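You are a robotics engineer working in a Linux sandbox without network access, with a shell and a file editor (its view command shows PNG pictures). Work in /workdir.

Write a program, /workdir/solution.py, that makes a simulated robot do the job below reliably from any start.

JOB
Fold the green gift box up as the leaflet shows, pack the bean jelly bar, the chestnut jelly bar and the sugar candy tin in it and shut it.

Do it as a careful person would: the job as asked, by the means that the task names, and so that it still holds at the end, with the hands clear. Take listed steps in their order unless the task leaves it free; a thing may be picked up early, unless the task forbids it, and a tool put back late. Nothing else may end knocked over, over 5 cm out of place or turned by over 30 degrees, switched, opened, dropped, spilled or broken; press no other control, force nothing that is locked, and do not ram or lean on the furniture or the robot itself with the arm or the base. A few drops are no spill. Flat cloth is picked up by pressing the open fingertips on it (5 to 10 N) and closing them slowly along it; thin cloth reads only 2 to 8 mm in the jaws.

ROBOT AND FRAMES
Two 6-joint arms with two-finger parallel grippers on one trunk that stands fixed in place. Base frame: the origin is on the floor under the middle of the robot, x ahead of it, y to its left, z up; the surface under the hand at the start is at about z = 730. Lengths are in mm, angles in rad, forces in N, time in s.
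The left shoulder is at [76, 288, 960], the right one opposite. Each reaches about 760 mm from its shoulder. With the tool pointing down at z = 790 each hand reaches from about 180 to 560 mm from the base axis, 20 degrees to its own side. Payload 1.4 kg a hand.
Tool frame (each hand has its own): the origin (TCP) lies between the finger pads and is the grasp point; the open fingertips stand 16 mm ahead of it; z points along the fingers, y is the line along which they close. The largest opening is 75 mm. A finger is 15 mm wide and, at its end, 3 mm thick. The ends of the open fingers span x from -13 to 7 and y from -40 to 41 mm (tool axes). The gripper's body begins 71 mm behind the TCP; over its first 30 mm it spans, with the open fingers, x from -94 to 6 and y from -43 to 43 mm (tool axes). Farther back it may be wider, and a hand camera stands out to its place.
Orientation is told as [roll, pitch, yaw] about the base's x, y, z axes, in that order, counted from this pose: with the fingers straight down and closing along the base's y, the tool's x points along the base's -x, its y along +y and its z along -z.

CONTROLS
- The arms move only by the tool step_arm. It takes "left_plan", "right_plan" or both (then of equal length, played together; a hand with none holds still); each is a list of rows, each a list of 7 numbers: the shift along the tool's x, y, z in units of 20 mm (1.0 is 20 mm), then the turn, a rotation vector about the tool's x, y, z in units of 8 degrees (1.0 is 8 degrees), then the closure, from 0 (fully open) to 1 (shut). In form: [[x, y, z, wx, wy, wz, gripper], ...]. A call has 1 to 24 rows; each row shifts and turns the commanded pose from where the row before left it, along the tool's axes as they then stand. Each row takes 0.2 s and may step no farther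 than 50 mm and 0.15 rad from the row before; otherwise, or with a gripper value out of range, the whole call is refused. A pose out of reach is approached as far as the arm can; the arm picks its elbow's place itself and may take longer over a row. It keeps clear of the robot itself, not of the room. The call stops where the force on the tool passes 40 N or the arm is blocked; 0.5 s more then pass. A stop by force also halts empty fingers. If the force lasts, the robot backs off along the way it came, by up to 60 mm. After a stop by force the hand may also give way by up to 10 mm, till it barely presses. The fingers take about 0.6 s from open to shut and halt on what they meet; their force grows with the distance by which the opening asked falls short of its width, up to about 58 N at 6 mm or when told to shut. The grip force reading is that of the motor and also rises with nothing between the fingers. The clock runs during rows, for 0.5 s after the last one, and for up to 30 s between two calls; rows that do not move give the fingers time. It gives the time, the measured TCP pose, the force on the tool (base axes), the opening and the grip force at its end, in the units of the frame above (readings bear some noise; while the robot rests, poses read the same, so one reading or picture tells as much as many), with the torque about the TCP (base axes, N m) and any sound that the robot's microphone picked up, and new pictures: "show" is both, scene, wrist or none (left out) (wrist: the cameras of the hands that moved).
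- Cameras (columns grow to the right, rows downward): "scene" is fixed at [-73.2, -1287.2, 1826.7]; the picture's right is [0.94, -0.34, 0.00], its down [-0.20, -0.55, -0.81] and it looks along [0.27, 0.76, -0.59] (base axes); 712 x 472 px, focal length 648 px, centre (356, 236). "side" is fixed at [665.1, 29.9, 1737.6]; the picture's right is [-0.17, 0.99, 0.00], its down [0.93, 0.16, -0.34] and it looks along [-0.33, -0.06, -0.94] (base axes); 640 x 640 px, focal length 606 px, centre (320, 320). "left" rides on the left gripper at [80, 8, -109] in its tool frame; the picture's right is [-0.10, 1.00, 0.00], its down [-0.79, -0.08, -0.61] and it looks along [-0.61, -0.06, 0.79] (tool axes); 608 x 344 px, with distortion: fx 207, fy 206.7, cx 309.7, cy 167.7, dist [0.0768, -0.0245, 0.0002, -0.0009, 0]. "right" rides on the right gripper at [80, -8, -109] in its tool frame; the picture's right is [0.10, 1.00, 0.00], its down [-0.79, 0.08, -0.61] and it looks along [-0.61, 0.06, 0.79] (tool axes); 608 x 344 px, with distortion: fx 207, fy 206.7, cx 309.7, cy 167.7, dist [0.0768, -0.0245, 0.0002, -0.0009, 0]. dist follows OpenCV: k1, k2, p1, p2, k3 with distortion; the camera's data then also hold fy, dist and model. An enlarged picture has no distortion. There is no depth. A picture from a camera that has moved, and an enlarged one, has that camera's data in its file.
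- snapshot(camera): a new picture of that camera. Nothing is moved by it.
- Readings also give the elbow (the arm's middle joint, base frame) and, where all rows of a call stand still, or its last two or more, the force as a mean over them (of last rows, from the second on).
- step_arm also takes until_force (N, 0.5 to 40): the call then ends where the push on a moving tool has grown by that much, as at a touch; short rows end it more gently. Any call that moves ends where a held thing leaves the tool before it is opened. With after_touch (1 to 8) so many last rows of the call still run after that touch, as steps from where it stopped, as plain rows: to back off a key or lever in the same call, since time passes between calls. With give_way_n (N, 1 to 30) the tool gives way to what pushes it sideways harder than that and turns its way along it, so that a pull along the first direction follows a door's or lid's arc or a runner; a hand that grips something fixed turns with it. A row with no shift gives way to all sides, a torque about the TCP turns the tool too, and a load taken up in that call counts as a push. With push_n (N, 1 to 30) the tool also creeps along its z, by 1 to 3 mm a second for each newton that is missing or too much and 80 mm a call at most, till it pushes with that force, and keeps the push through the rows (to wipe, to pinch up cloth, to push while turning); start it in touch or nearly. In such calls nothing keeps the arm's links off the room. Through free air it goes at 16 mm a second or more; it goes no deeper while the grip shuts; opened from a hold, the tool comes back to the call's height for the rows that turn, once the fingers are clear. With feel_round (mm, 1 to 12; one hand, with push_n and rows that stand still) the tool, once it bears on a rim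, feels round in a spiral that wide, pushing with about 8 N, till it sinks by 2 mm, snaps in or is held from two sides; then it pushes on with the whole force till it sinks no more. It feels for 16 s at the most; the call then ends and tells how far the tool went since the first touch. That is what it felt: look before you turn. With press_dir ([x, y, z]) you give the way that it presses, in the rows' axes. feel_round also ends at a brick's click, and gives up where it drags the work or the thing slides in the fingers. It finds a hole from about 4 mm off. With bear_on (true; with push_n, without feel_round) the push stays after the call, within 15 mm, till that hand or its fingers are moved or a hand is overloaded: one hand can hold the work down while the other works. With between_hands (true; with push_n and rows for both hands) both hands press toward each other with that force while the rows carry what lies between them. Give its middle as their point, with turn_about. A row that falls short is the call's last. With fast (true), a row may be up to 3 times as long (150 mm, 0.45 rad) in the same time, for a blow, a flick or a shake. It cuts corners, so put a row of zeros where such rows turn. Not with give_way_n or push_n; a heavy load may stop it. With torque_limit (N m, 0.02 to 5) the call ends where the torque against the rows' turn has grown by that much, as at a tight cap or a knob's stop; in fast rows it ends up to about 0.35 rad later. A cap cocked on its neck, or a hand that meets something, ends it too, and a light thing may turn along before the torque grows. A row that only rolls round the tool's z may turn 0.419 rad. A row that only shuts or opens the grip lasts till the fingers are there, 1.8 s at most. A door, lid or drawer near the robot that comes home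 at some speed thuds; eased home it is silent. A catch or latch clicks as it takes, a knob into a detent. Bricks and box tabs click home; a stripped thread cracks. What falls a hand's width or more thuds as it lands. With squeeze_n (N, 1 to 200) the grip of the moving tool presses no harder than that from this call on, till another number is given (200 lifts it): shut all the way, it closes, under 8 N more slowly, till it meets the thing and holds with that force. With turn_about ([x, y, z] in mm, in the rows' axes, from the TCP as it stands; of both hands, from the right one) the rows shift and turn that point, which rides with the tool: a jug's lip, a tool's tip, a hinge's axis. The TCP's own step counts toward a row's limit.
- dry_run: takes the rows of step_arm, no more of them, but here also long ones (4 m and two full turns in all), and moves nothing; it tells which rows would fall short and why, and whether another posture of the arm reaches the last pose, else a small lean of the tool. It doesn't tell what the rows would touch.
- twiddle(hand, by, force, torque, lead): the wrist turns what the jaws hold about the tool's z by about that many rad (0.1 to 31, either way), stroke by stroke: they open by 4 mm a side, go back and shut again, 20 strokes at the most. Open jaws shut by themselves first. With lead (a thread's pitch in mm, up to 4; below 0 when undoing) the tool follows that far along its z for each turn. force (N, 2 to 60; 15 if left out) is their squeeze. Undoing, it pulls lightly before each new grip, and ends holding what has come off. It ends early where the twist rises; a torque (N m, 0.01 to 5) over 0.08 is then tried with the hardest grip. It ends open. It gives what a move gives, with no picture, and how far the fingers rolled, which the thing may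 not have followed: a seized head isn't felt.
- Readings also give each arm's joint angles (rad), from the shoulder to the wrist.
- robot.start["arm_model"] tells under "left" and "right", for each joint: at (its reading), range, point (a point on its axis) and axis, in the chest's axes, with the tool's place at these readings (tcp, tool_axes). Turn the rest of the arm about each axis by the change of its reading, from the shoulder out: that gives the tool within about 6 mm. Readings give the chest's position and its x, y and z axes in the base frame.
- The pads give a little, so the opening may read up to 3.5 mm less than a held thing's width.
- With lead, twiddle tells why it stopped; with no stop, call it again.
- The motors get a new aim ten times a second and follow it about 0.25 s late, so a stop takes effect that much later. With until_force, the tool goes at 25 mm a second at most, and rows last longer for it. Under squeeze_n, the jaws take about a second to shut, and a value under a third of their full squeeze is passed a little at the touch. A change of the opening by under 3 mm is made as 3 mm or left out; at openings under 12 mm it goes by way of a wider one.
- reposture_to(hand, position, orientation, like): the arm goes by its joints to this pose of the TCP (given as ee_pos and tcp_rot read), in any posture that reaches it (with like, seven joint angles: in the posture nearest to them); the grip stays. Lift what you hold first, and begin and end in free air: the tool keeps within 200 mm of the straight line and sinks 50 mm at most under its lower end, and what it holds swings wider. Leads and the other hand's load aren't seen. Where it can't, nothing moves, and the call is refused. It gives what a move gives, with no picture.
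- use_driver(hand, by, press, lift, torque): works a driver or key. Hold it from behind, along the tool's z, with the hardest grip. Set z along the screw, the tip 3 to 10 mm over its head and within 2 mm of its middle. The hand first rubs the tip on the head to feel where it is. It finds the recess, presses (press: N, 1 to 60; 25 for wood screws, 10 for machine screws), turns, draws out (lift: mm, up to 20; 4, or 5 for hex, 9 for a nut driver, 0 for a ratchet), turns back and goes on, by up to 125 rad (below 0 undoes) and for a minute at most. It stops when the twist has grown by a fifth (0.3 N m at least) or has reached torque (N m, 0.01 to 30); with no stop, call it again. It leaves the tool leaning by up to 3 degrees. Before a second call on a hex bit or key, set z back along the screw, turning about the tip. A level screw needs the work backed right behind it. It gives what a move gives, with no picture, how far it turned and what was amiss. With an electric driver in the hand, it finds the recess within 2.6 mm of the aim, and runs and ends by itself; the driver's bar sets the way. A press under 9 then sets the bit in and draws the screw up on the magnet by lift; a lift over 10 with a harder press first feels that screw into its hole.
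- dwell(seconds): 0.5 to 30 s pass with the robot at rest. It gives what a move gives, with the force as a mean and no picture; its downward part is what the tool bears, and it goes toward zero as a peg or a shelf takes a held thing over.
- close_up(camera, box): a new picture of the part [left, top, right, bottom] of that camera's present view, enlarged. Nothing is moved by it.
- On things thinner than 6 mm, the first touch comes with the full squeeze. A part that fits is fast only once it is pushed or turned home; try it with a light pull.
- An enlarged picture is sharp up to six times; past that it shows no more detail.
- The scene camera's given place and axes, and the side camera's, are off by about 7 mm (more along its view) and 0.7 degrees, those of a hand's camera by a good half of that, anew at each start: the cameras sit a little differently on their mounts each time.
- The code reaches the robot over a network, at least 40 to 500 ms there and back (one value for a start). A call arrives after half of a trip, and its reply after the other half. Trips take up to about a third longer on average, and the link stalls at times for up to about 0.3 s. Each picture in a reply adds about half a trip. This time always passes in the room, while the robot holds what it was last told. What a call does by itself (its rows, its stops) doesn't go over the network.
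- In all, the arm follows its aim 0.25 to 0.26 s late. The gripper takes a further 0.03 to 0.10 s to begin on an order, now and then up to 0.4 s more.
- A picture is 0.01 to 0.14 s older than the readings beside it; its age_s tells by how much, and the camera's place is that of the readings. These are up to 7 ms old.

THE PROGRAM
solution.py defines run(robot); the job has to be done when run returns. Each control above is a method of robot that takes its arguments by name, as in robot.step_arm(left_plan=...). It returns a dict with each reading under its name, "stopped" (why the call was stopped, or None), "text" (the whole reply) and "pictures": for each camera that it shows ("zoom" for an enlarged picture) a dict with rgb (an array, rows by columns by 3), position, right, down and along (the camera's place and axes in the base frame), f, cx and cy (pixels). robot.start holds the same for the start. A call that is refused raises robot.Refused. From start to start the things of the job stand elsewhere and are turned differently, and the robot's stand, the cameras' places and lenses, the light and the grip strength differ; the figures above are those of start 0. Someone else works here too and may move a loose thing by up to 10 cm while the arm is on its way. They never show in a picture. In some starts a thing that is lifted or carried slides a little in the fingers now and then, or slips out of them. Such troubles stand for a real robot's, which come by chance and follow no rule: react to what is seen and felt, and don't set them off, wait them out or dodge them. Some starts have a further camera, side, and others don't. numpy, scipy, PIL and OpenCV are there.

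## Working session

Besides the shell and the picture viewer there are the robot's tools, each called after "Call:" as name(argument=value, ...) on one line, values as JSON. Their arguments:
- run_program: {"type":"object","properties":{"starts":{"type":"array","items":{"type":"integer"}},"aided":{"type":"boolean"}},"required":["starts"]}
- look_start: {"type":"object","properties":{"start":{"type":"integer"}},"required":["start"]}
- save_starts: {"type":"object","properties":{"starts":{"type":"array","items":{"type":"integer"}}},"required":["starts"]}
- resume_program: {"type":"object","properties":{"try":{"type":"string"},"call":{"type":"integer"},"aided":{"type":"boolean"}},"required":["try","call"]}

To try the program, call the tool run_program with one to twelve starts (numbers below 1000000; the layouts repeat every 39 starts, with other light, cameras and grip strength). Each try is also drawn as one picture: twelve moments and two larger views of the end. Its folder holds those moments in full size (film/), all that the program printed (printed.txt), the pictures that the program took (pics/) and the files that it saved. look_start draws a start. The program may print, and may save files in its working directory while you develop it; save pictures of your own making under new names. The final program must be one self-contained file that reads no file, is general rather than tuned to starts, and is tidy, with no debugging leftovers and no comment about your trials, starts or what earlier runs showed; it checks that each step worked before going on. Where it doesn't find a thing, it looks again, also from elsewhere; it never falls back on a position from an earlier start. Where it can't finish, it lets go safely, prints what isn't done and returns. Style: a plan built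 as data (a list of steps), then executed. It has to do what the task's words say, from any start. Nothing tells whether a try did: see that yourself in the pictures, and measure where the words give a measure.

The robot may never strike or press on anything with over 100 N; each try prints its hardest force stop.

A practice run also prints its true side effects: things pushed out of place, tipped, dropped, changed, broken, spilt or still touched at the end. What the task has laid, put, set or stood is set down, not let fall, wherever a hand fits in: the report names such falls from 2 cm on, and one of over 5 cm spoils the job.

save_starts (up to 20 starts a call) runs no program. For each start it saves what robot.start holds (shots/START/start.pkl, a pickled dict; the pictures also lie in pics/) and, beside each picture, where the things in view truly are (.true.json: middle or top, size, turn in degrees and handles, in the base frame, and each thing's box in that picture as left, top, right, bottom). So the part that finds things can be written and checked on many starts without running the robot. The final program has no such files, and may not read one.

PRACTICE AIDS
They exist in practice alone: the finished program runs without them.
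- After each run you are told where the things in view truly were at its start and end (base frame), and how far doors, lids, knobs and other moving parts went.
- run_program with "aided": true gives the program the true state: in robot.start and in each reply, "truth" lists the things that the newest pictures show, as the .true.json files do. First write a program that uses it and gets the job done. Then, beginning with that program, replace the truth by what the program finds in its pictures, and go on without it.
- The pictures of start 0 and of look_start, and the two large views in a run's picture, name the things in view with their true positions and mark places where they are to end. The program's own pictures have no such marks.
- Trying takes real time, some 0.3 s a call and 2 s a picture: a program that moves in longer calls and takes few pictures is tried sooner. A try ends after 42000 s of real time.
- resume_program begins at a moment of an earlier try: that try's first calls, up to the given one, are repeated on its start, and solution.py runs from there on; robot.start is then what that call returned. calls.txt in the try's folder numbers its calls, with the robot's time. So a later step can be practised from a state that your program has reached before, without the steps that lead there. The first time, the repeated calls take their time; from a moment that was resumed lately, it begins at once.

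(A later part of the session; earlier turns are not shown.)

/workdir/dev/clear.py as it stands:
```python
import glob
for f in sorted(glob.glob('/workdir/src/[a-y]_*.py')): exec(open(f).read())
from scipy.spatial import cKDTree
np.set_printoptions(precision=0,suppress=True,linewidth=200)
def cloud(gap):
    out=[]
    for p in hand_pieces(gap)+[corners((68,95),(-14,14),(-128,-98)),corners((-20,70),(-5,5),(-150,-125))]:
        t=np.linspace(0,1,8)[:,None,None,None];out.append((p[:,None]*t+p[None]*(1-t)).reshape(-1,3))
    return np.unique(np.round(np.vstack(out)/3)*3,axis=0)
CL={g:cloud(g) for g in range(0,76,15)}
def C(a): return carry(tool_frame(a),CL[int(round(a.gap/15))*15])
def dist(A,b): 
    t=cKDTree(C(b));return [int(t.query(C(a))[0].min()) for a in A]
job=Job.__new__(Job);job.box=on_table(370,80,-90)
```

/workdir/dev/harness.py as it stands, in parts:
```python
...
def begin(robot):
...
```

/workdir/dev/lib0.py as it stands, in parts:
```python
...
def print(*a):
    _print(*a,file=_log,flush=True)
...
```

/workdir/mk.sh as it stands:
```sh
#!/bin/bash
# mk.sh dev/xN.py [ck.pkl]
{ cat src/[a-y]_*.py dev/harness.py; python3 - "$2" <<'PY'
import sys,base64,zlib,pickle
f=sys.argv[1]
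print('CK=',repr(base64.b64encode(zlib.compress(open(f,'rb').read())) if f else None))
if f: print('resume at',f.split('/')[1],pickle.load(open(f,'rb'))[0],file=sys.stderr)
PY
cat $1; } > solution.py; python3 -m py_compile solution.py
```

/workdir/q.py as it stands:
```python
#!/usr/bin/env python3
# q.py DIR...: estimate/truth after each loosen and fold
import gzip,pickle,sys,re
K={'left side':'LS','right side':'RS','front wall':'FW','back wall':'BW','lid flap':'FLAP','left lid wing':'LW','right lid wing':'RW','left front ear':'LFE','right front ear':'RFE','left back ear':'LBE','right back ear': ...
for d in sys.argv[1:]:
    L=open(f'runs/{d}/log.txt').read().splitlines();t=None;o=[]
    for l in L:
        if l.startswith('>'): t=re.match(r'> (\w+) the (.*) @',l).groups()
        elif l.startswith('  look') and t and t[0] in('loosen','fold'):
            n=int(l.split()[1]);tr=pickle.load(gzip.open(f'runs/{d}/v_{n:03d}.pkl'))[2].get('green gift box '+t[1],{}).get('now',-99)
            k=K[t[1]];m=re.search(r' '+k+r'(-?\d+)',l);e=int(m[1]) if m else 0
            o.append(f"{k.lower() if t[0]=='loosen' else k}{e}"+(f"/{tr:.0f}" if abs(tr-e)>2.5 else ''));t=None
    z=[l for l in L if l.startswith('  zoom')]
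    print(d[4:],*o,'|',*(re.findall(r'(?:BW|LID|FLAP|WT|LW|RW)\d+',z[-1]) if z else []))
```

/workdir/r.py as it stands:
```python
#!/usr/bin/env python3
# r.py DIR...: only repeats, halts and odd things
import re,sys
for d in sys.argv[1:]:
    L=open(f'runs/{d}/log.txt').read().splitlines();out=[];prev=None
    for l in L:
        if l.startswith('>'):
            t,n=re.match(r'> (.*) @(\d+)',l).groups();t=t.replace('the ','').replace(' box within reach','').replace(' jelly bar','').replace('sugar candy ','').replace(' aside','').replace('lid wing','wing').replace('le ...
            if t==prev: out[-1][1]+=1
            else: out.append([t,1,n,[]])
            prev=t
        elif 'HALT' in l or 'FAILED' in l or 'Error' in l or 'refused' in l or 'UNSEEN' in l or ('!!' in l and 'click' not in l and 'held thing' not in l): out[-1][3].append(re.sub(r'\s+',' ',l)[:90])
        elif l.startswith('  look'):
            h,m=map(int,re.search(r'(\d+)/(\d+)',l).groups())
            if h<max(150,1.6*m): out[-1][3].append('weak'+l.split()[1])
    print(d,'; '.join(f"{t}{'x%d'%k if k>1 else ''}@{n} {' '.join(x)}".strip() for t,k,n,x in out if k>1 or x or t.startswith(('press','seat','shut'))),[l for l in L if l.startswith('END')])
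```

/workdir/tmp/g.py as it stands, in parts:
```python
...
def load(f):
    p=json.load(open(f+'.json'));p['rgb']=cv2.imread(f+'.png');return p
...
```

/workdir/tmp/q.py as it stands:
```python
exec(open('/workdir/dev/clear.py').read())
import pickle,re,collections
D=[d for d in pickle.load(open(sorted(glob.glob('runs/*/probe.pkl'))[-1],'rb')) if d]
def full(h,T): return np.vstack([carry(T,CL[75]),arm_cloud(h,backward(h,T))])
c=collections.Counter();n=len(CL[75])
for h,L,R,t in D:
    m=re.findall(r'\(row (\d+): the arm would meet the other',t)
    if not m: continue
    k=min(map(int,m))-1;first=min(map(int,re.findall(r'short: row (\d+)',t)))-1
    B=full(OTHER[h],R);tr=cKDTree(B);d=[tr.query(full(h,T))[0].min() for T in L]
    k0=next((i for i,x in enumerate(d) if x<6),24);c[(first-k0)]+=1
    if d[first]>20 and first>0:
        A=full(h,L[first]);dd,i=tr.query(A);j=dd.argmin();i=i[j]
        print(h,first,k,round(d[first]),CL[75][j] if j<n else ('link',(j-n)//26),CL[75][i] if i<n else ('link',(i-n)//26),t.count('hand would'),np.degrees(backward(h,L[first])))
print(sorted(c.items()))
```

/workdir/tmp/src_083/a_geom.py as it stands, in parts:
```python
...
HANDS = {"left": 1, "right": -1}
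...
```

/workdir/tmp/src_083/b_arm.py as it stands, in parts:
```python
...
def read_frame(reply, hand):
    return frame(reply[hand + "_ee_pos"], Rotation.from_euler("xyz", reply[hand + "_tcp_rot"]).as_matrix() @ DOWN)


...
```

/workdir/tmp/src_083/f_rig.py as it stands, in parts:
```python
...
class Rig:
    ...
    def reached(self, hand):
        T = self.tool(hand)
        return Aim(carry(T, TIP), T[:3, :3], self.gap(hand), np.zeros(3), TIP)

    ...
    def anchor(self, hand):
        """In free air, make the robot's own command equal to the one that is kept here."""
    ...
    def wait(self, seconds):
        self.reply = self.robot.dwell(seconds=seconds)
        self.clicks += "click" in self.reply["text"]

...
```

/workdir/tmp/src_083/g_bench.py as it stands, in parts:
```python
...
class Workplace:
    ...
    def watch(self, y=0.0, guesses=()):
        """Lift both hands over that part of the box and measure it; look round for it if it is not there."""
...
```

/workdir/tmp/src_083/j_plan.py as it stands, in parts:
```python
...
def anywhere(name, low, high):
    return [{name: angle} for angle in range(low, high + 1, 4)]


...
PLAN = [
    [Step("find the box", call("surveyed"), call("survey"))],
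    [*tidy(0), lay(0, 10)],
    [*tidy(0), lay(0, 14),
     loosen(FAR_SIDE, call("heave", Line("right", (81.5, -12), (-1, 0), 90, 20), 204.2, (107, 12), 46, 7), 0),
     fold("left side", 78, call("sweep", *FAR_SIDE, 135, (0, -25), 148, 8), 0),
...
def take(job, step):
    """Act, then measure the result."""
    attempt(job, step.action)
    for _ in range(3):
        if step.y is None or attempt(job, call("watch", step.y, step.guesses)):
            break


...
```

```bash
cd /workdir && ./r.py runs/084_start20; ./q.py runs/084_start20; sed -n '/loosen the left lid wing/,/fold the right lid wing/p' runs/084_start20/log.txt | cut -c1-220 | head -70
```

```text
> loosen the left lid wing @273 t736
      . 275 r at [186.  96.  -1.] aim [182.  97.   3.] f[ -0.   0. -14.] F[-0.  0. 16.] g0
      . 276 l at [ 151. -105.    6.] aim [ 156. -110.   -0.] f[-0.  6. -3.] F[-3. -7.  8.] g64 | r at [185.  94.  -0.] aim [182.  97.   3.] f[ -0.  -3. -14.] F[-1.  2. 15.] g0
      . 277 l at [152. -42. 135.] aim [156. -49. 139.] f[-0.  5. -4.] F[-2. -6.  3.] g63 | r at [185.  94.  -0.] aim [182.  97.   3.] f[ -0.  -3. -14.] F[-1.  3. 15.] g0
      . 278 l at [ 154. -125.   56.] aim [ 156. -122.   57.] f[0. 0. 0.] F[ 2.  1. -0.] g63 | r at [185.  96.  -0.] aim [182.  97.   3.] f[ -0.   0. -14.] F[ 0. -2. 14.] g0
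      . 279 r at [182.  98.  18.] aim [182.  97.  17.] f[0. 0. 0.] F[-1.  1. -1.] g0
  look 282 654/97 [417.  90.] -103 d[ 1. -5.]-0 t0 FW89 WT90 IW90 LS90 LFE90 LBE95 LW12 RS90 RFE90 RBE82 RW15
> fold the left lid wing @282 t765
      . 284 l at [123. -37.   1.] aim [125. -30.   3.] f[ -0.   0. -15.] F[-2. -1. 22.] g0
      . 285 r at [173. 112.   1.] aim [170. 115.   4.] f[-0.  0. -2.] F[ 4. -4.  4.] g66 | l at [123. -37.   1.] aim [125. -30.   3.] f[ -0.   0. -15.] F[-2. -1. 20.] g0
      . 286 r at [174. 101.  12.] aim [170. 104.  13.] f[ 0. -4.  1.] F[ 0.  5. -1.] g63 | l at [122. -35.   2.] aim [125. -30.   3.] f[ -0.   2. -15.] F[-1. -3. 18.] g0
      . 287 r at [173.  97.  18.] aim [170.  96.  21.] f[ 0. -3.  1.] F[-3. 11. -3.] g63 | l at [122. -36.   2.] aim [125. -30.   3.] f[ -0.   2. -15.] F[-2. -2. 20.] g0
      . 288 r at [173.  90.  23.] aim [170.  88.  21.] f[ 0. -4.  1.] F[1. 6. 1.] g63 | l at [122. -35.   2.] aim [125. -30.   3.] f[ -0.   2. -15.] F[-1. -3. 17.] g0
      . 289 r at [174.  77.  27.] aim [170.  80.  21.] f[ 0. -5.  1.] F[-0.  5.  2.] g63 | l at [122. -34.   2.] aim [125. -30.   3.] f[ -0.   3. -15.] F[-2. -5. 17.] g0
      . 290 r at [174.  71.  22.] aim [170.  70.  20.] f[-0. -4. -2.] F[0. 5. 3.] g63 | l at [122. -34.   2.] aim [125. -30.   3.] f[ -0.   2. -15.] F[-2. -4. 17.] g0
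      . 291 r at [174.  62.  18.] aim [170.  65.  17.] f[-0. -4. -3.] F[-0.  4.  3.] g63 | l at [122. -35.   2.] aim [125. -30.   3.] f[ -0.   2. -15.] F[-1. -4. 18.] g0
      . 292 r at [174.  57.  10.] aim [170.  59.  11.] f[-0. -2. -4.] F[1. 1. 3.] g63 | l at [123. -37.   2.] aim [125. -30.   3.] f[ -0.   1. -15.] F[-1. -1. 19.] g0
      . 294 r at [171.  97.  47.] aim [170.  96.  48.] f[0. 0. 0.] F[-0.  1. -0.] g63 | l at [124. -38.   1.] aim [125. -30.   3.] f[ -0.   0. -15.] F[-2. -2. 19.] g0
      . 295 l at [126. -32.  16.] aim [125. -30.  17.] f[0. 0. 0.] F[ 1.  0. -1.] g0
  look 298 663/102 [417.  89.] -103 d[ 1. -4.]-0 t0 FW89 WT90 IW90 LS90 LFE90 LBE95 LW98 RS90 RFE90 RBE82 RW15
> fold the right lid wing @298 t808Traceback (most recent call last):
  File "/workdir/./r.py", line 5, in <module>
    L=open(f'runs/{d}/log.txt').read().splitlines();out=[];prev=None
      ~~~~^^^^^^^^^^^^^^^^^^^^^
FileNotFoundError: [Errno 2] No such file or directory: 'runs/runs/084_start20/log.txt'
Traceback (most recent call last):
  File "/workdir/./q.py", line 6, in <module>
    L=open(f'runs/{d}/log.txt').read().splitlines();t=None;o=[]
      ~~~~^^^^^^^^^^^^^^^^^^^^^
FileNotFoundError: [Errno 2] No such file or directory: 'runs/runs/084_start20/log.txt'
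```

View /workdir/runs/083_start20/film.png

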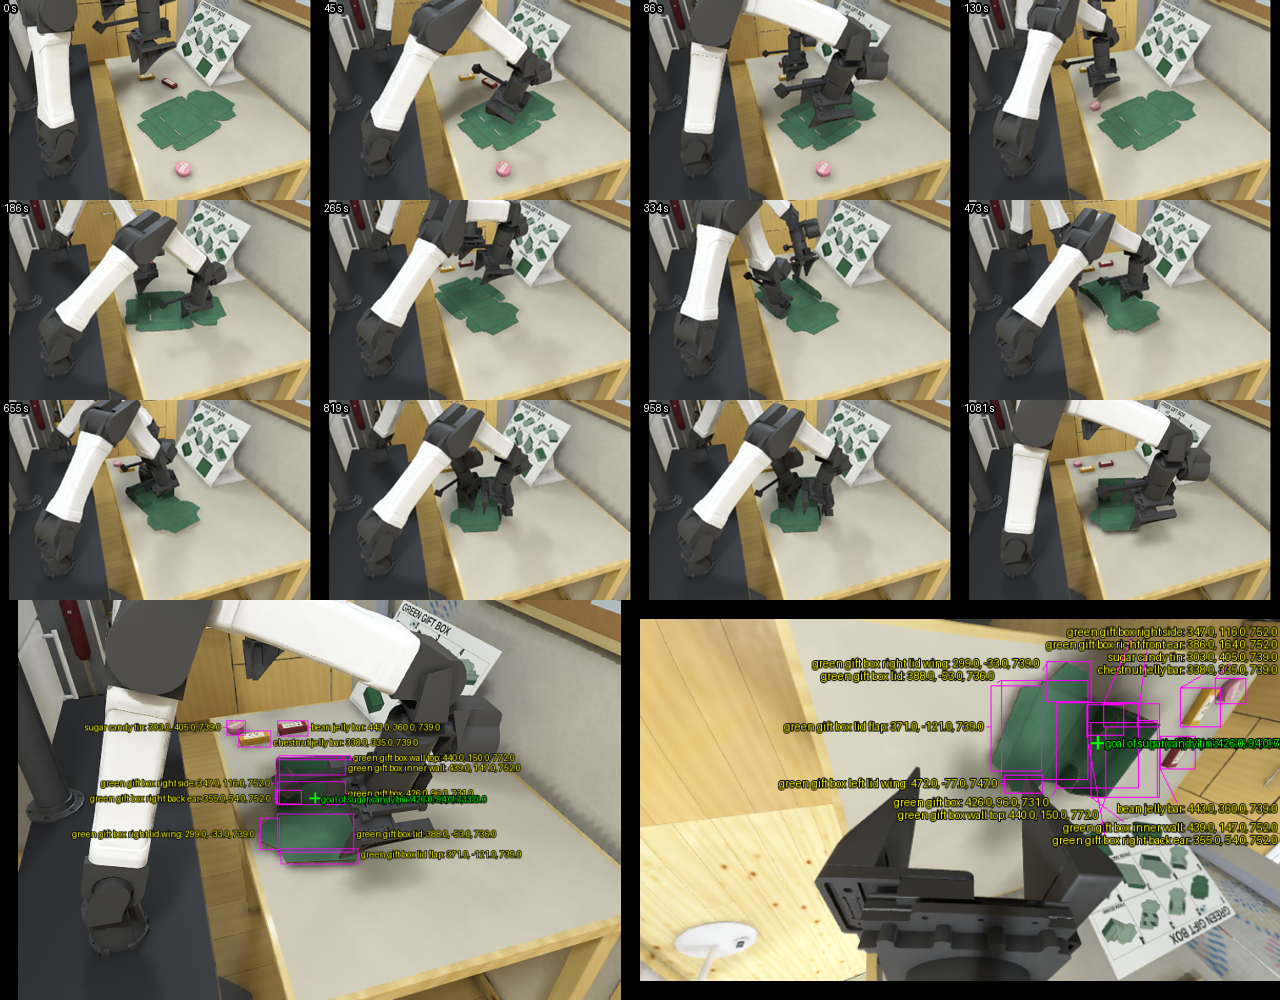

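```bash
cd /workdir && cat src/d_vision.py; cat dev/ev2.py
```

```text
# ---------------------------------------------------------------- seeing the blank

def balanced(rgb):
    """The picture without its colour cast, taking the table's mat for grey."""
    for tolerance in (0.35, 0.15):
        pixels = rgb[::4, ::4].reshape(-1, 3)
        grey = pixels[pixels.min(1) > np.maximum(50, (1 - tolerance) * pixels.max(1))]
        if len(grey) > 100:
            rgb = rgb / np.median(grey / grey.mean(1, keepdims=True), 0)
    return rgb


def contrast(a, b):
    return (a - b) / (a + b + 12)


def tints(red, green, blue):
    """How strongly each pixel has the colours of the sweets."""
    ruddy = contrast((red + blue) / 2, green)
    deep = cv2.GaussianBlur(0.4 * (red - green) + green - blue - 0.05 * (red + green), (0, 0), 1.0) > 1
    deep = cv2.dilate((deep & (ruddy > 0.1)).astype(np.uint8), np.ones((5, 5)))
    bluish = cv2.GaussianBlur(blue - green - 0.26 * (red - green), (0, 0), 1.5) > 0
    return {"red": ruddy * ~bluish, "pink": ruddy * (1 - deep), "yellow": contrast(np.minimum(red, green), blue)}


class View:
    """A picture freed of distortion, with its camera's frame and the part of it that shows the room."""

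    def __init__(self, picture):
        rgb = picture["rgb"]
        self.focal = vec(picture["f"], picture.get("fy") or picture["f"])
        self.centre = vec(picture["cx"], picture["cy"])
        self.camera = camera_frame(picture)
        self.clear = np.ones(rgb.shape[:2], np.float32)
        if picture.get("dist") is not None:
            K = np.vstack([np.c_[np.diag(self.focal), self.centre], [0, 0, 1]])
            maps = cv2.initUndistortRectifyMap(K, vec(*picture["dist"]), None, K, rgb.shape[1::-1], cv2.CV_32FC1)
            rgb, self.clear = (cv2.remap(image, *maps, cv2.INTER_LINEAR) for image in (rgb, self.clear))
        self.clear = cv2.erode(self.clear, np.ones((5, 5), np.uint8), borderValue=0)
        self.rgb = balanced(cv2.GaussianBlur(rgb.astype(np.float32), (0, 0), 0.7))
        red, green, blue = cv2.split(self.rgb)
        self.excess, self.green = green - red, contrast(green, red)
        self.tints = tints(red, green, blue)
        self.doubt = vec(0.7, 0.7, 0.7, 0.003, 0.003, 0.003)

    @cached_property
    def card(self):
        """1 where the picture has the card's green, -1 where it has not, 0 where it is masked."""
        return np.where(self.green > 0.13, 1, -1).astype(np.float32) * self.clear

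    def project(self, points):
        return points[..., :2] / np.maximum(points[..., 2:], 5) * self.focal + self.centre

    def pixels(self, points):
        return self.project(carry(inverse(self.camera), points))

    def rays(self, pixels):
        return np.c_[(pixels - self.centre) / self.focal, np.ones(len(pixels))]

    def hide(self, piece, margin):
        """Mask a convex thing, given by its corners in the base frame."""
        points = carry(inverse(self.camera), piece)
        if points[:, 2].max() > 5:
            hull = cv2.convexHull(self.project(points).astype(np.int32))
            cv2.fillConvexPoly(self.clear, hull, 0)
            cv2.polylines(self.clear, [hull], True, 0, 2 * margin)


def sample(image, pixels):
    grid = pixels.astype(np.float32).reshape(len(pixels), -1, 2)
    values = cv2.remap(image, grid[..., 0], grid[..., 1], cv2.INTER_LINEAR)
    return values.reshape(pixels.shape[:-1] + image.shape[2:])


def card_depth(frames, rays):
    """The depth of the nearest green face along each ray; frames are in camera axes."""
    depth = np.full(len(rays), np.inf)
    for name, T in frames.items():
        eye, directions = inverse(T)[:3, 3], rays @ T[:3, :3]
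        reach = ((CARD if eye[2] > CARD / 2 else 0) - eye[2]) / (directions[:, 2] + 1e-12)
        hit = (reach > 0) & inside(PANELS[name][3], eye[:2] + reach[:, None] * directions[:, :2])
        depth = np.where(hit, np.minimum(depth, reach), depth)
    return depth


Edges = namedtuple("Edges", "panel point normal offset found")


def match_edges(view, camera, frames, reach, chosen=slice(None)):
    """Wherever the green should end, at a brown rim or against the room, by how many pixels that is off."""
    frames = {name: inverse(camera) @ T for name, T in frames.items()}
    index = np.arange(len(EDGE_PANEL))[chosen].repeat(2)
    panel, cut = EDGE_PANEL[index], EDGE_CUT[index]
    stack, parent = np.array([frames[name] for name in NAMES])[[panel, PARENTS[panel]], :3]
    across, outward = stack[:, :, 2], np.einsum("nij,nj->ni", stack[:, :, :2], EDGE_NORMAL[index])
    middle = np.einsum("nij,nj->ni", stack[:, :, :2], EDGE_PLACE[index]) + across * CARD / 2 + stack[:, :, 3]
    aside = unit(np.cross(np.cross(outward, across), middle)) * np.resize((1, -1), (len(index), 1))
    rim = np.sign(dot(outward, middle)) * dot(across, aside)
    point = middle + CARD / 2 * np.where(cut[:, None], np.sign(rim)[:, None] * across, aside)
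    pixel, normal = view.project(point), unit(aside[:, :2] / view.focal)
    rays = np.vstack([view.rays(pixel + shift * normal) for shift in (-3, 1, 3.5)])
    before, here, beyond = card_depth(frames, rays).reshape(3, -1) - point[:, 2]
    rimmed = cut & (dot(outward, middle) < 0) & (np.abs(rim) * CARD * view.focal[0] > 1.5 * point[:, 2])
    grazing = np.minimum(*(np.abs(dot(axis, unit(middle))) for axis in (across, parent[:, :, 2]))) < 0.15
    shows = ((point[:, 2] > 20) & np.isfinite(before) & (here > -2) & (cut | ~grazing)
             & (np.minimum(sample(view.clear, pixel - 3 * normal), sample(view.clear, pixel + 3 * normal)) > 0.99)
             & (np.isinf(np.minimum(here, beyond)) | rimmed & (np.maximum(before, beyond) > 8)))
    steps = np.arange(-reach - 2, reach + 2.1, 0.5)
    line = pixel[:, None] + steps[:, None] * normal[:, None]
    excess, green, clear = (sample(image, line) for image in (view.excess, view.green, view.clear))
    drop = excess[:, 2:-6] - excess[:, 6:-2]
    ends = ((green[:, :-8] > 0.13) & (np.minimum(green[:, 6:-2], green[:, 8:]) < 0.65 * green[:, :-8])
            & (drop > 3) & (np.minimum(clear[:, :-8], clear[:, 8:]) > 0.99))
    ends = ends[:, 1:-1] & (drop[:, 1:-1] >= np.maximum(drop[:, :-2], drop[:, 2:]))
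    steps = steps[5:-5]
    rows, best = np.arange(len(ends)), np.where(ends, np.abs(steps), np.inf).argmin(1)
    a, b, c = (drop[rows, best + k] for k in range(3))
    offset = steps[best] + 0.25 * (a - c) / np.minimum(a - 2 * b + c, -1e-6)
    return Edges(*(values[shows] for values in (panel, point, normal, offset, ends[rows, best])))


CARRIED_BY = np.array([[crease in lineage(name) for crease in CREASES] for name in NAMES])
Fit = namedtuple("Fit", "box folds cameras weights hits misses")


def fit_blank(views, box, folds, box_doubt, fold_doubt, reaches):
    """Fit the box's place, its folds and small camera errors to the edges in the views."""
    doubt = np.concatenate([box_doubt, np.radians(fold_doubt)] + [view.doubt for view in views])
    change = np.zeros(len(doubt))

    def state():
        moved = frame(box[:3, 3] + change[:3], turn(change[3:6]) @ box[:3, :3])
        bent = {name: folds[name] + np.degrees(d) for name, d in zip(CREASES, change[6:20])}
        return moved, bent, [view.camera @ frame(d[:3], turn(d[3:]))
                             for view, d in zip(views, change[20:].reshape(-1, 6))]

    for reach in reaches:
        moved, bent, cameras = state()
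        frames = panel_frames(moved, bent)
        pivots = np.array([carry(frames[name], PANELS[name][1]) for name in CREASES])
        axes = np.array([frames[name][:3, :3] @ PANELS[name][2] for name in CREASES])
        matches = [match_edges(view, camera, frames, reach) for view, camera in zip(views, cameras)]
        blocks = []
        for k, (view, camera, edges) in enumerate(zip(views, cameras, matches)):
            point = edges.point[edges.found]
            slope = edges.normal[edges.found] * view.focal / point[:, 2:]
            slope = np.c_[slope, -(slope * point[:, :2]).sum(1) / point[:, 2]]
            place, pull = carry(camera, point), slope @ camera[:3, :3].T
            block = np.zeros((len(point), len(change)))
            block[:, :6] = np.c_[pull, np.cross(place - moved[:3, 3], pull)]
            block[:, 6:20] = ((np.cross(axes, place[:, None] - pivots) * pull[:, None]).sum(2)
                              * CARRIED_BY[edges.panel[edges.found]])
            block[:, 20 + 6 * k:26 + 6 * k] = -np.c_[slope, np.cross(point, slope)]
            blocks.append(block)
        J, offset = np.vstack(blocks), np.concatenate([edges.offset[edges.found] for edges in matches])
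        step, scale = np.zeros(len(change)), max(0.5, reach / 5)
        for spread in (4 * scale, 2 * scale, scale, scale):
            weight = 0.1 / (spread ** 2 + (offset - J @ step) ** 2)
            weights = J.T @ (J * weight[:, None])
            step = np.linalg.solve(weights + np.diag(doubt ** -2), J.T @ (weight * offset) - change / doubt ** 2)
        change += step
    panel = np.concatenate([edges.panel for edges in matches])
    close = np.concatenate([edges.found & (np.abs(edges.offset) < 1.2) for edges in matches])
    hits, misses = (np.bincount(panel[which], minlength=len(NAMES)) for which in (close, ~close))
    return Fit(*state(), weights, hits, misses)


def coverage(views, box, folds):
    """How much more green than else the views show within the outline of the blank."""
    frames, score = panel_frames(box, folds), 0
    for view in views:
        outline = np.zeros(view.clear.shape, np.uint8)
        for name, T in frames.items():
            points = view.pixels(carry(T, np.pad(PANELS[name][3], ((0, 0), (0, 1)), constant_values=CARD / 2)))
            cv2.fillPoly(outline, [np.round(points).astype(np.int32)], 1)
        score += view.card[outline > 0].sum()
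    return score / 25


def likeliest_folds(views, box, folds, guesses):
    """The folds, changed by that guess with which the outline and the edges that move agree best with the views."""
    if not guesses:
        return folds
    chosen = CARRIED_BY[:, [CREASES.index(crease) for crease in guesses[0]]].any(1)[EDGE_PANEL]

    def merit(bent):
        matches = [match_edges(view, view.camera, panel_frames(box, bent), 4, chosen) for view in views]
        return coverage(views, box, bent) + sum(np.where(m.found, 1 - np.abs(m.offset) / 2, -1.5).sum() for m in matches)

    return max(({**folds, **guess} for guess in guesses), key=merit)


# ---------------------------------------------------------------- calibration

FINGER_BACK = [(11, 3.9), (5, 4.8), (-2, 6.2), (-10, 7.7), (-20, 11.7), (-30, 16.0), (-40, 20.3), (-48, 23.5)]


def finger_marks(arm, views):
    """Rays to the outline of the open fingers, with the tool points and directions that they measure."""
    image = np.mean([view.rgb[..., 1] + view.excess for view in views], 0)
    marks = [(vec(6, s * (JAWS / 2 + thick), z), vec(0, s, 0)) for s in (-1, 1) for z, thick in FINGER_BACK]
    marks += [(vec(5, s * (JAWS / 2 + 1.5), 17.3), vec(0, 0, 1)) for s in (-1, 1)]
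    steps, found = np.arange(-7, 7, 0.1), []
    for point, direction in marks:
        line = views[0].project(carry(inverse(arm.mount()), point + steps[:, None] * direction))
        profile = cv2.GaussianBlur(sample(image, line), (1, 0), sigmaX=0.1, sigmaY=4).ravel()
        found.append((point, line[5 + np.argmax(profile[10:] - profile[:-10])], direction))
    return found


def calibrate(arms, sightings, box, marks):
    """Find both arms' errors and the box's place from camera poses measured against the flat blank."""
    doubt = np.r_[np.radians([1, 0.7, 0.8, 4, 2.5, 2.5]), 20, 8, 8, 4, 4, 4, np.radians([0.3] * 3)]
    doubt = np.r_[doubt, doubt, 100, 100, 1]

    def placed(x):
        return frame(box[:3, 3] + (x[30], x[31], 0), turn([0, 0, x[32]]) @ box[:3, :3])

    def residuals(x):
        errors = dict(zip(HANDS, (x[:15], x[15:30])))
        parts = []
        for view, relative, root in sightings:
            arm, e = arms[view.hand], errors[view.hand]
            slip = inverse(placed(x) @ relative) @ arm.tool(view.joints, e) @ arm.mount(e)
            parts.append(root @ np.r_[slip[:3, 3], rotvec(slip[:3, :3])])
        for view, found in marks:
            to_camera = inverse(arms[view.hand].mount(errors[view.hand]))
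            point, pixel, direction = (np.array(column) for column in zip(*found))
            along = np.where(direction[:, 2:] > 0, (0, 1, 0), (0, 0, -1) + 0.35 * direction)
            seen = view.project(carry(to_camera, point))
            normal = unit((view.project(carry(to_camera, point + along)) - seen)[:, ::-1] * (1, -1))
            parts.append(((pixel - seen) * normal).sum(1) / 0.4)
        return np.concatenate(parts + [x / doubt])

    start = np.r_[arms["left"].errors, arms["right"].errors, 0, 0, 0]
    result = least_squares(residuals, start, x_scale=doubt, loss="soft_l1", f_scale=2, max_nfev=30)
    arms["left"].errors, arms["right"].errors = result.x[:15], result.x[15:30]
    misfit = np.linalg.norm(result.fun[:6 * len(sightings)].reshape(-1, 6), axis=1)
    return placed(result.x), misfit


# ---------------------------------------------------------------- the table from above

CELL = 4.0
MAP_X, MAP_Y = np.meshgrid(np.arange(40, 1000, CELL), np.arange(-620, 800, CELL), indexing="ij")
FLAT = dict.fromkeys(CREASES, 0.0)
SEATED = dict.fromkeys(("wall top", "inner wall", "left side", "right side", "left front ear", "right front ear"), 90.0)
FIXED = np.full(20, 1e-5)


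def from_above(view, image, height):
    """An image of the view laid out on a level plane over the table."""
    points = carry(inverse(view.camera), np.dstack([MAP_X, MAP_Y, np.full_like(MAP_X, TABLE + height)]))
    return sample(image, np.where(points[..., 2:] > 20, view.project(points), -9))


def search_blank(view, folds=FLAT):
    """The likeliest places of the blank, folded like that, in one view, best first."""
    seen = from_above(view, view.card, CARD)
    if seen.max() <= 0:
        return []
    sight = vec(np.median(MAP_X[seen > 0]), np.median(MAP_Y[seen > 0]), TABLE) - view.camera[:3, 3]
    outlines = [carry(T, np.pad(PANELS[name][3], ((0, 0), (0, 1)))) for name, T in panel_frames(frame(), folds).items()]
    half, places = 66, []
    seen = np.pad(seen, half)
    for yaw in range(0, 360, 6):
        shape = np.zeros((2 * half + 1,) * 2, np.float32)
        for points in outlines:
            outline = ((points @ rz(yaw).T)[:, :2] - points[:, 2:] * sight[:2] / sight[2]) / CELL + half
            cv2.fillPoly(shape, [np.round(outline[:, ::-1]).astype(np.int32)], 1)
        scores = cv2.matchTemplate(seen, 2 * shape - cv2.dilate(shape, np.ones((11, 11))), cv2.TM_CCORR)
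        cell = np.unravel_index(scores.argmax(), scores.shape)
        places.append((scores[cell], frame((MAP_X[cell], MAP_Y[cell], TABLE), rz(yaw))))
    peaks = [place for k, place in enumerate(places) if place[0] >= max(places[k - 1][0], places[k - 59][0])]
    return [box for _, box in sorted(peaks, key=lambda place: -place[0])[:3]]


def sight_blank(view, boxes):
    """The camera's pose against the flat blank and that pose's weight, or None where no guess fits."""
    view.doubt = vec(20, 20, 20, 0.08, 0.08, 0.08)
    reaches = (30, 24, 20, 16, 12, 8, 6, 4, 3, 3)
    fit = max((fit_blank([view], box, FLAT, FIXED[:6], FIXED[6:], reaches) for box in boxes),
              key=lambda fit: fit.hits.sum() - fit.misses.sum(), default=None)
    if fit is None or fit.hits.sum() < max(70, 4 * fit.misses.sum()):
        return None
    spread = np.linalg.inv(fit.weights[20:, 20:] + np.diag(view.doubt ** -2)) + np.diag([0.4 ** 2] * 3 + [0.002 ** 2] * 3)
    return view, inverse(fit.box) @ fit.cameras[0], np.linalg.cholesky(np.linalg.inv(spread)).T


def trusted(fit):
    return fit.hits.sum() > max(150, 1.6 * fit.misses.sum())


def track_blank(views, box, folds, guesses, firm):
    """Fit the blank where it was, else near there, else wherever the first view shows its shape; then seek panels that stray."""
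    def refine(box, folds):
        return fit_blank(views, box, folds, vec(6, 6, 0.5, 0.004, 0.004, 0.06), doubts, (10, 7, 5, 3, 3))

    def attempt(box, wide):
        if wide:
            box = fit_blank(views, box, folds, vec(30, 30, 0.1, 1e-3, 1e-3, 0.3), np.ones(len(CREASES)), (30, 24, 18, 12, 8, 5)).box
        fit = refine(box, likeliest_folds(views, box, folds, guesses))
        return refine(level(fit.box), likeliest_folds(views, fit.box, fit.folds, guesses))

    def merit(fit):
        return coverage(views, fit.box, fit.folds) + fit.hits.sum() - fit.misses.sum()

    doubts = [0.5 if name in firm else 4 if abs(folds[name]) > 5 or guesses and name in guesses[0] else 0.3 for name in CREASES]
    fits = [attempt(level(box), False)]
    if fits[0].hits.sum() < 4 * fits[0].misses.sum():
        fits.append(attempt(level(box), True))
    if not any(map(trusted, fits)):
        fits += [attempt(guess, True) for guess in search_blank(views[0], folds)]
    fit = max(fits, key=merit)
    for index, name in enumerate(CREASES, 1):
        if name not in firm and fit.misses[index] > 6 + fit.hits[index] / 2:
            swings = [{name: fit.folds[name] + change} for change in range(-36, 37, 4)]
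            fit = max(fit, refine(level(fit.box), likeliest_folds(views, fit.box, fit.folds, swings)), key=merit)
    return fit


# ev2.py TAG DIR...: tracker on each saved look (with the run's own prior), errors to tmp/ev_TAG.txt
exec(open('/workdir/dev/ev.py').read().split("if __name__")[0])
cv2.setNumThreads(1)
out=open(f'tmp/ev_{sys.argv[1]}.txt','w')
for d in sys.argv[2:]:
    for f in sorted(glob.glob(f'runs/{d}/v_*.pkl')):
        n=int(f[-7:-4]);box,views,truth,f0,guesses=load(f,True)
        if guesses and guesses[0]=={'back wall':90,'lid':90}: guesses=CLOSED
        firm=SEATED if f0['wall top']==90 else ()
        t0=time.time();fit=track_blank(views,box,f0,guesses,firm);folds=fit.folds
        tr={k:truth['green gift box '+k]['now'] for k in CREASES if 'green gift box '+k in truth and k not in firm};b=truth['green gift box']
        print(d[4:],n,f'{fit.hits.sum()}/{fit.misses.sum()} {time.time()-t0:.1f}s',(fit.box[:2,3]-b['centre'][:2]).round(0),' '.join(f'{SHORT[k]}{folds[k]:.0f}({a:.0f})' for k,a in tr.items() if abs(a-folds[k])>4.5),file=out,flush=True)
```

```bash
cd /workdir && awk '{printf "%s:%s:%s ", $1,$2,substr($4,1,4)} END{print ""}' <(tail -190 runs/083_start20/calls.txt); ls runs/083_start20/pics/*.png | tail -30 | xargs -n1 basename | tr '\n' ' '
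```

```text
293:646.9:step 294:652.2:step 295:654.8:step 296:655.0:dry_ 297:659.2:step 298:664.0:step 299:664.3:dry_ 300:667.4:step 301:667.5:dry_ 302:672.8:step 303:674.7:step 304:677.6:step 305:680.2:step 306:682.7:step 307:685.4:step 308:688.9:step 309:695.5:dwel 310:698.7:step 311:698.9:dry_ 312:703.2:step 313:703.3:snap 314:703.5:snap 315:705.3:dry_ 316:708.9:step 317:709.1:dry_ 318:713.1:step 319:716.6:step 320:717.8:dwel 321:720.9:step 322:722.0:dwel 323:724.6:step 324:724.8:dry_ 325:729.7:step 326:729.8:snap 327:730.1:snap 328:730.7:dry_ 329:730.9:dry_ 330:736.0:step 331:738.6:step 332:741.3:step 333:746.6:step 334:750.5:step 335:753.1:step 336:753.3:dry_ 337:758.3:step 338:758.5:snap 339:758.7:snap 340:759.6:dry_ 341:759.9:dry_ 342:764.1:step 343:766.8:step 344:770.5:step 345:771.7:dwel 346:776.5:step 347:777.7:dwel 348:781.8:step 349:782.9:dwel 350:785.5:step 351:788.2:step 352:788.4:dry_ 353:792.7:step 354:792.8:snap 355:793.0:snap 356:794.0:dry_ 357:794.2:dry_ 358:798.5:step 359:801.1:step 360:803.4:step 361:805.5:step 362:807.4:step 363:809.3:step 364:811.1:step 365:813.0:step 366:814.9:step 367:816.8:step 368:818.7:step 369:820.6:step 370:822.5:step 371:831.2:dwel 372:834.5:step 373:837.2:step 374:837.4:dry_ 375:841.6:step 376:841.8:snap 377:842.0:snap 378:843.3:dry_ 379:843.6:dry_ 380:847.8:step 381:850.5:step 382:852.8:step 383:854.8:step 384:856.9:step 385:858.8:step 386:860.7:step 387:862.6:step 388:864.5:step 389:866.4:step 390:868.3:step 391:870.2:step 392:878.8:dwel 393:882.1:step 394:884.8:step 395:885.0:dry_ 396:889.4:step 397:889.6:snap 398:889.8:snap 399:891.1:dry_ 400:891.2:dry_ 401:895.7:step 402:898.4:step 403:900.6:step 404:902.9:step 405:905.0:step 406:906.9:step 407:908.8:step 408:910.7:step 409:912.6:step 410:914.5:step 411:916.4:step 412:918.3:step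 413:927.0:dwel 414:930.2:step 415:932.9:step 416:933.0:dry_ 417:937.3:step 418:937.5:snap 419:937.8:snap 420:939.1:dry_ 421:939.2:dry_ 422:943.5:step 423:946.2:step 424:948.6:step 425:950.7:step 426:952.8:step 427:954.7:step 428:956.5:step 429:958.4:step 430:960.3:step 431:962.2:step 432:964.1:step 433:972.8:dwel 434:976.0:step 435:978.7:step 436:978.9:dry_ 437:983.1:step 438:983.3:snap 439:983.5:snap 440:985.1:dry_ 441:985.3:dry_ 442:989.5:step 443:992.2:step 444:994.5:step 445:996.6:step 446:998.6:step 447:1000.5:step 448:1002.4:step 449:1004.3:step 450:1006.2:step 451:1008.1:step 452:1010.0:step 453:1018.6:dwel 454:1021.9:step 455:1024.6:step 456:1024.8:dry_ 457:1029.0:step 458:1029.2:snap 459:1029.4:snap 460:1030.7:dry_ 461:1030.8:dry_ 462:1035.1:step 463:1037.8:step 464:1040.0:step 465:1042.1:step 466:1044.2:step 467:1046.0:step 468:1047.9:step 469:1049.8:step 470:1051.7:step 471:1053.6:step 472:1055.6:step 473:1064.2:dwel 474:1067.5:step 475:1070.2:step 476:1070.3:dry_ 477:1074.6:step 478:1074.8:snap 479:1075.0:snap 480:1077.8:step 481:1078.0:dry_ 482:1081.2:step 
271_left.png 272_right.png 285_left.png 286_right.png 299_left.png 300_right.png 316_left.png 317_right.png 330_left.png 331_right.png 360_left.png 361_right.png 373_left.png 374_right.png 386_left.png 387_right.png 403_left.png 404_right.png 426_left.png 427_right.png 448_left.png 449_right.png 470_left.png 471_right.png 491_left.png 492_right.png 512_left.png 513_right.png 533_left.png 534_right.png 
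```

```bash
cd /workdir && python3 - <<'EOF'
import cv2,numpy as np
d='runs/083_start20/pics/'
names=['386_left','387_right','403_left','404_right','426_left','427_right','448_left','449_right','533_left','534_right']
ims=[]
for n in names:
    im=cv2.imread(d+n+'.png')[20:300,120:520];im=cv2.resize(im,None,fx=1.6,fy=1.6,interpolation=cv2.INTER_CUBIC);cv2.putText(im,n,(10,30),0,1,(255,0,255),2);ims.append(im)
cv2.imwrite('tmp/a.png',np.vstack([np.hstack(ims[i:i+2]) for i in range(2,10,2)]))
EOF
ls runs/083_start20/film; cat runs/083_start20/printed.txt
```

```text
00_0s.png
01_45s.png
02_86s.png
03_130s.png
04_186s.png
05_265s.png
06_334s.png
07_473s.png
08_655s.png
09_819s.png
10_958s.png
11_1081s.png
Not done: could not fold the left lid wing, nor do what follows.
```

View /workdir/tmp/a.png

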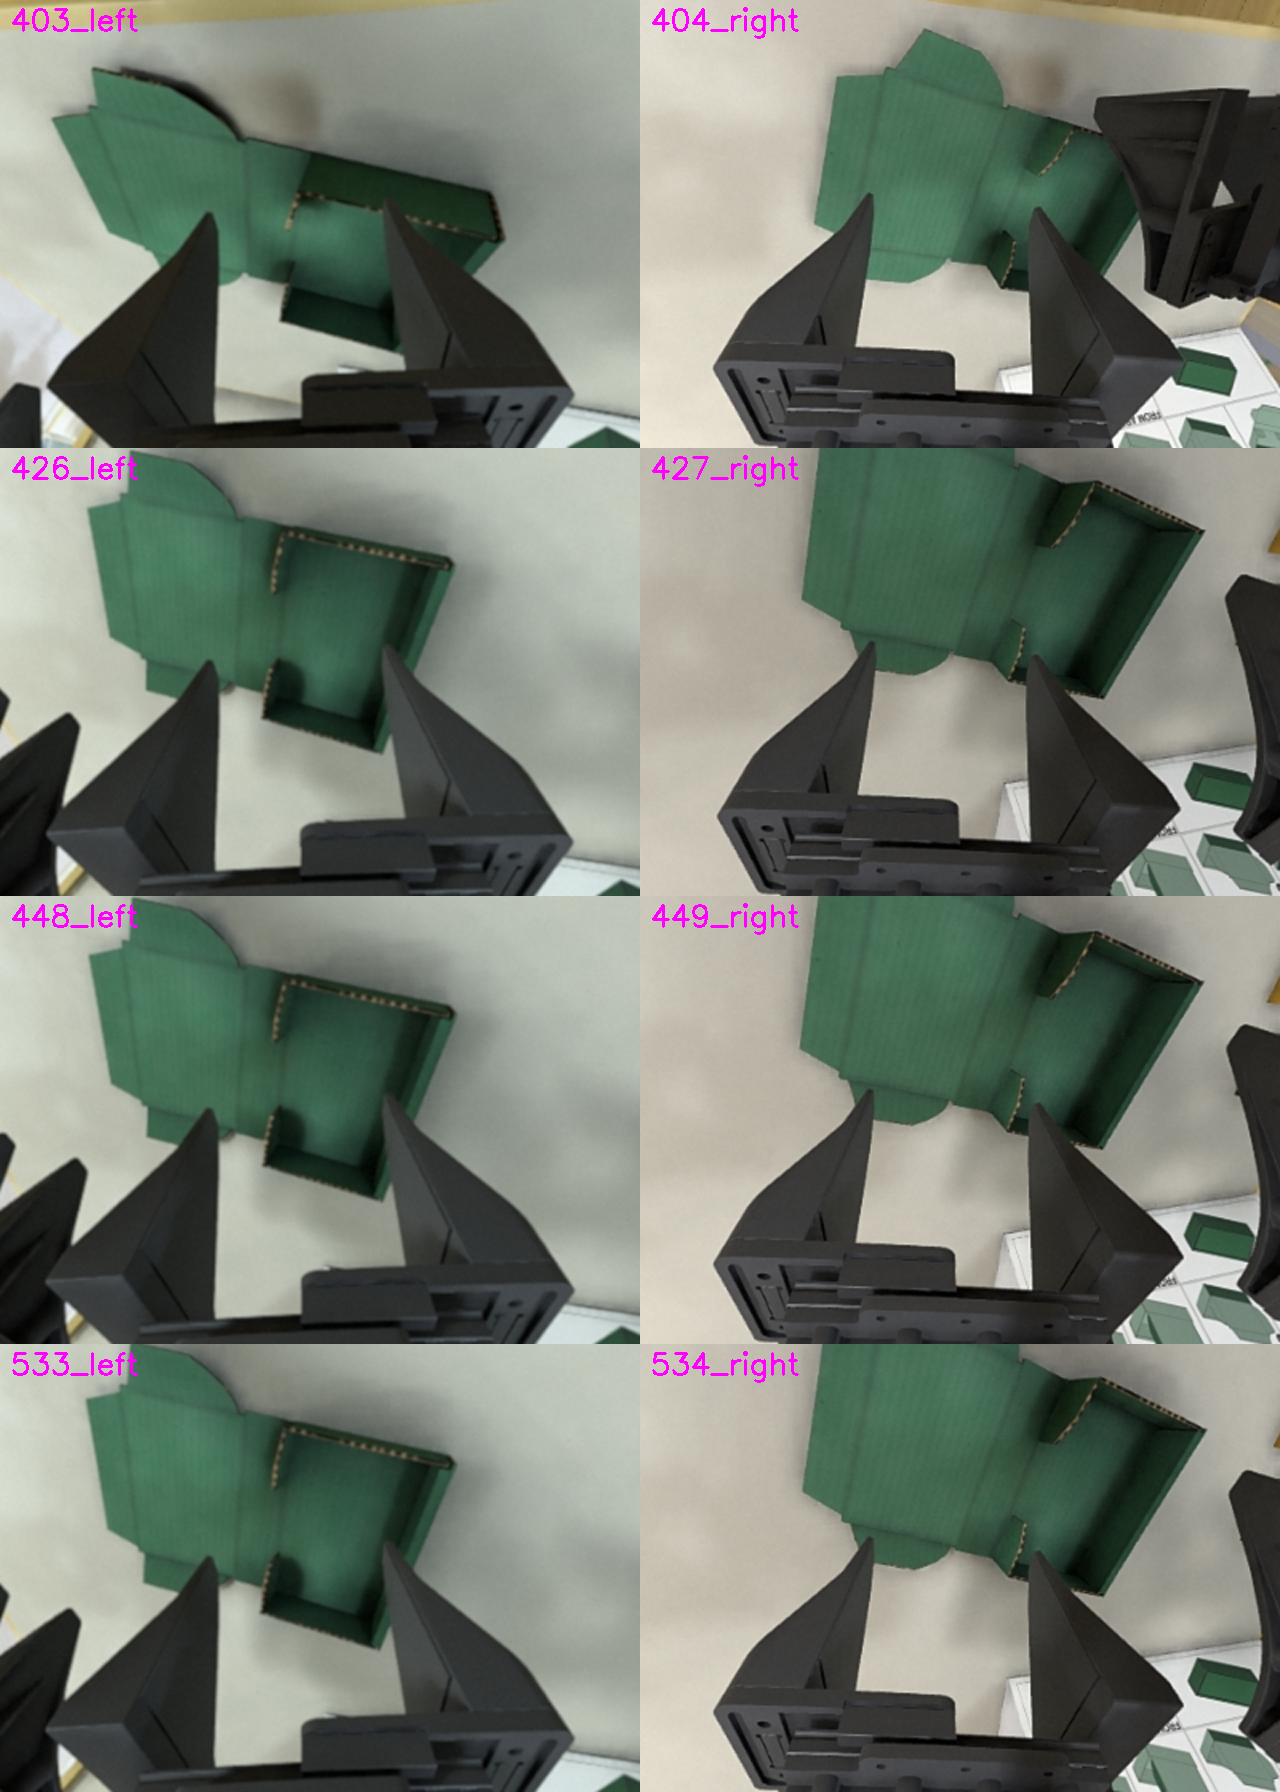

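```bash
cd /workdir && cat > dev/e7.py <<'EOF'
ZOOMS=('fold the left lid',)
def run(robot):
    job=begin(robot);rig=job.rig;rig.wait(0.5)
    for h,a in rig.arms.items(): a.command=read_frame(rig.reply,h);a.adrift=True;rig.anchor(h)
    rig.aims={h:rig.reached(h) for h in HANDS}
    job.watch(-90,anywhere('left lid wing',0,116))
    step=PLAN[6][-2]
    take(job,step);take(job,step)
EOF
./mk.sh dev/e7.py runs/084_start20/ck_282.pkl; python3 - <<'EOF'
import pickle,numpy as np
np.set_printoptions(precision=1,suppress=True,linewidth=200)
for d,n in (('084_start20',282),('084_start23',94)):
    n,rig,j=pickle.load(open(f'/workdir/runs/{d}/ck_{n:03d}.pkl','rb'))
    for h,a in rig['arms'].items(): e=a['errors'];print(d,h,np.degrees(e[:6]),e[6:12],np.degrees(e[12:]))
EOF
```

```text
084_start20 left [ 0.1  0.3 -0.   1.6 -1.5 -1.9] [10.2  0.2  1.4  2.2 -5.4 -0.4] [-0.2  0.   0.1]
084_start20 right [ 0.1  0.2  0.4 -2.6 -1.5  4.8] [-10.2  -0.2   4.9  -4.8  -3.2 -10.1] [-0.5  0.2  0.2]
084_start23 left [-0.   0.1  0.7  3.1 -0.8 -0.7] [-3.4  0.1 -0.3  1.   1.2  4.1] [-0.6  0.1  0. ]
084_start23 right [-0.  -0.4  1.4  4.  -0.9  2.4] [ 3.4 -0.1 -0.7 -1.9 -0.4 -4. ] [ 0.2 -0.3 -0.2]resume at 084_start20 282
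```

Call:
resume_program(try="083_start20", call=377, aided=true)

```text
start 20: the program ran to its end; ended at 950 s after 76 calls; force stops 0; side effects: none; picture: runs/085_start20/film.png
truly, at the start (base frame, mm): green gift box middle [459.0, -96.0, 731.0], turned -71.0 degrees; bean jelly bar middle [498.0, 146.0, 739.0], turned 116.0 degrees; green gift box inside top [460.0, -95.0, 733.0], turned -71.0 degrees; chestnut jelly bar middle [412.0, 231.0, 739.0], turned 1.0 degrees; sugar candy tin middle [383.0, -316.0, 739.0], turned 37.0 degrees; green gift box inner wall middle [339.0, -138.0, 731.0], turned to 0.0 degrees (shut 90.0, open 0.0); green gift box wall top middle [361.0, -130.0, 731.0], turned to -0.0 degrees (shut 90.0, open 0.0); green gift box front wall middle [383.0, -122.0, 731.0], turned to -0.0 degrees (shut 90.0, open 0.0); green gift box left front ear middle [348.0, -27.0, 731.0], turned to -0.0 degrees (shut 90.0, open 0.0); green gift box right front ear middle [416.0, -219.0, 731.0], turned to -0.0 degrees (shut 90.0, open 0.0); green gift box left side middle [425.0, 1.0, 731.0], turned to 0.0 degrees (shut 90.0, open 0.0); green gift box right side middle [493.0, -192.0, 731.0], turned to 0.0 degrees (shut 90.0, open 0.0); green gift box back wall middle [534.0, -69.0, 731.0], turned to -0.0 degrees (shut 90.0, open 0.0); green gift box left back ear middle [499.0, 27.0, 731.0], turned to 0.0 degrees (shut 90.0, open 0.0); green gift box right back ear middle [567.0, -165.0, 731.0], turned to 0.0 degrees (shut 90.0, open 0.0); green gift box lid middle [604.0, -44.0, 731.0], turned to -0.0 degrees (shut 90.0, open 0.0)
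truly, at the end (base frame, mm): green gift box middle [426.0, 97.0, 731.0], turned 166.0 degrees; bean jelly bar middle [443.0, 360.0, 739.0], turned -179.0 degrees; green gift box inside top [425.0, 96.0, 733.0], turned 166.0 degrees; chestnut jelly bar middle [338.0, 335.0, 739.0], turned 1.0 degrees; sugar candy tin middle [303.0, 405.0, 739.0], turned 33.0 degrees; green gift box wall top middle [439.0, 152.0, 772.0], turned to 91.5 degrees (shut 90.0, open 0.0); green gift box right side middle [347.0, 117.0, 752.0], turned to 89.7 degrees (shut 90.0, open 0.0); green gift box right front ear middle [385.0, 165.0, 752.0], turned to 89.5 degrees (shut 90.0, open 0.0); green gift box right back ear middle [355.0, 55.0, 752.0], turned to 82.9 degrees (shut 90.0, open 0.0); green gift box left lid wing middle [470.0, -75.0, 747.0], turned to 55.7 degrees (shut 90.0, open 0.0); green gift box inner wall middle [438.0, 148.0, 752.0], turned to 87.5 degrees (shut 90.0, open 0.0); green gift box front wall middle [440.0, 155.0, 752.0], turned to 89.3 degrees (shut 90.0, open 0.0); green gift box lid middle [388.0, -52.0, 735.0], turned to -0.0 degrees (shut 90.0, open 0.0); green gift box lid flap middle [370.0, -120.0, 738.0], turned to 0.3 degrees (shut 90.0, open 0.0); green gift box left back ear middle [468.0, 29.0, 752.0], turned to 89.5 degrees (shut 90.0, open 0.0); green gift box left front ear middle [494.0, 138.0, 752.0], turned to 89.5 degrees (shut 90.0, open 0.0)
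truly, parts that move: green gift box inner wall turns from 90 (shut) to 0 (open) degrees: 0 at the start, 0 to 109.7 on the way, 87.5 at the end; green gift box wall top turns from 90 (shut) to 0 (open) degrees: -0 at the start, -0 to 96.9 on the way, 91.5 at the end; green gift box front wall turns from 90 (shut) to 0 (open) degrees: -0 at the start, -0 to 90.6 on the way, 89.3 at the end; green gift box left front ear turns from 90 (shut) to 0 (open) degrees: -0 at the start, -17.7 to 153.5 on the way, 89.5 at the end; green gift box right front ear turns from 90 (shut) to 0 (open) degrees: -0 at the start, -29.8 to 149.1 on the way, 89.5 at the end; green gift box left side turns from 90 (shut) to 0 (open) degrees: 0 at the start, -0.1 to 142.2 on the way, 89.2 at the end; green gift box right side turns from 90 (shut) to 0 (open) degrees: 0 at the start, 0 to 146.8 on the way, 89.7 at the end; green gift box back wall turns from 90 (shut) to 0 (open) degrees: -0 at the start, -0 to 17.7 on the way, 2.1 at the end
```

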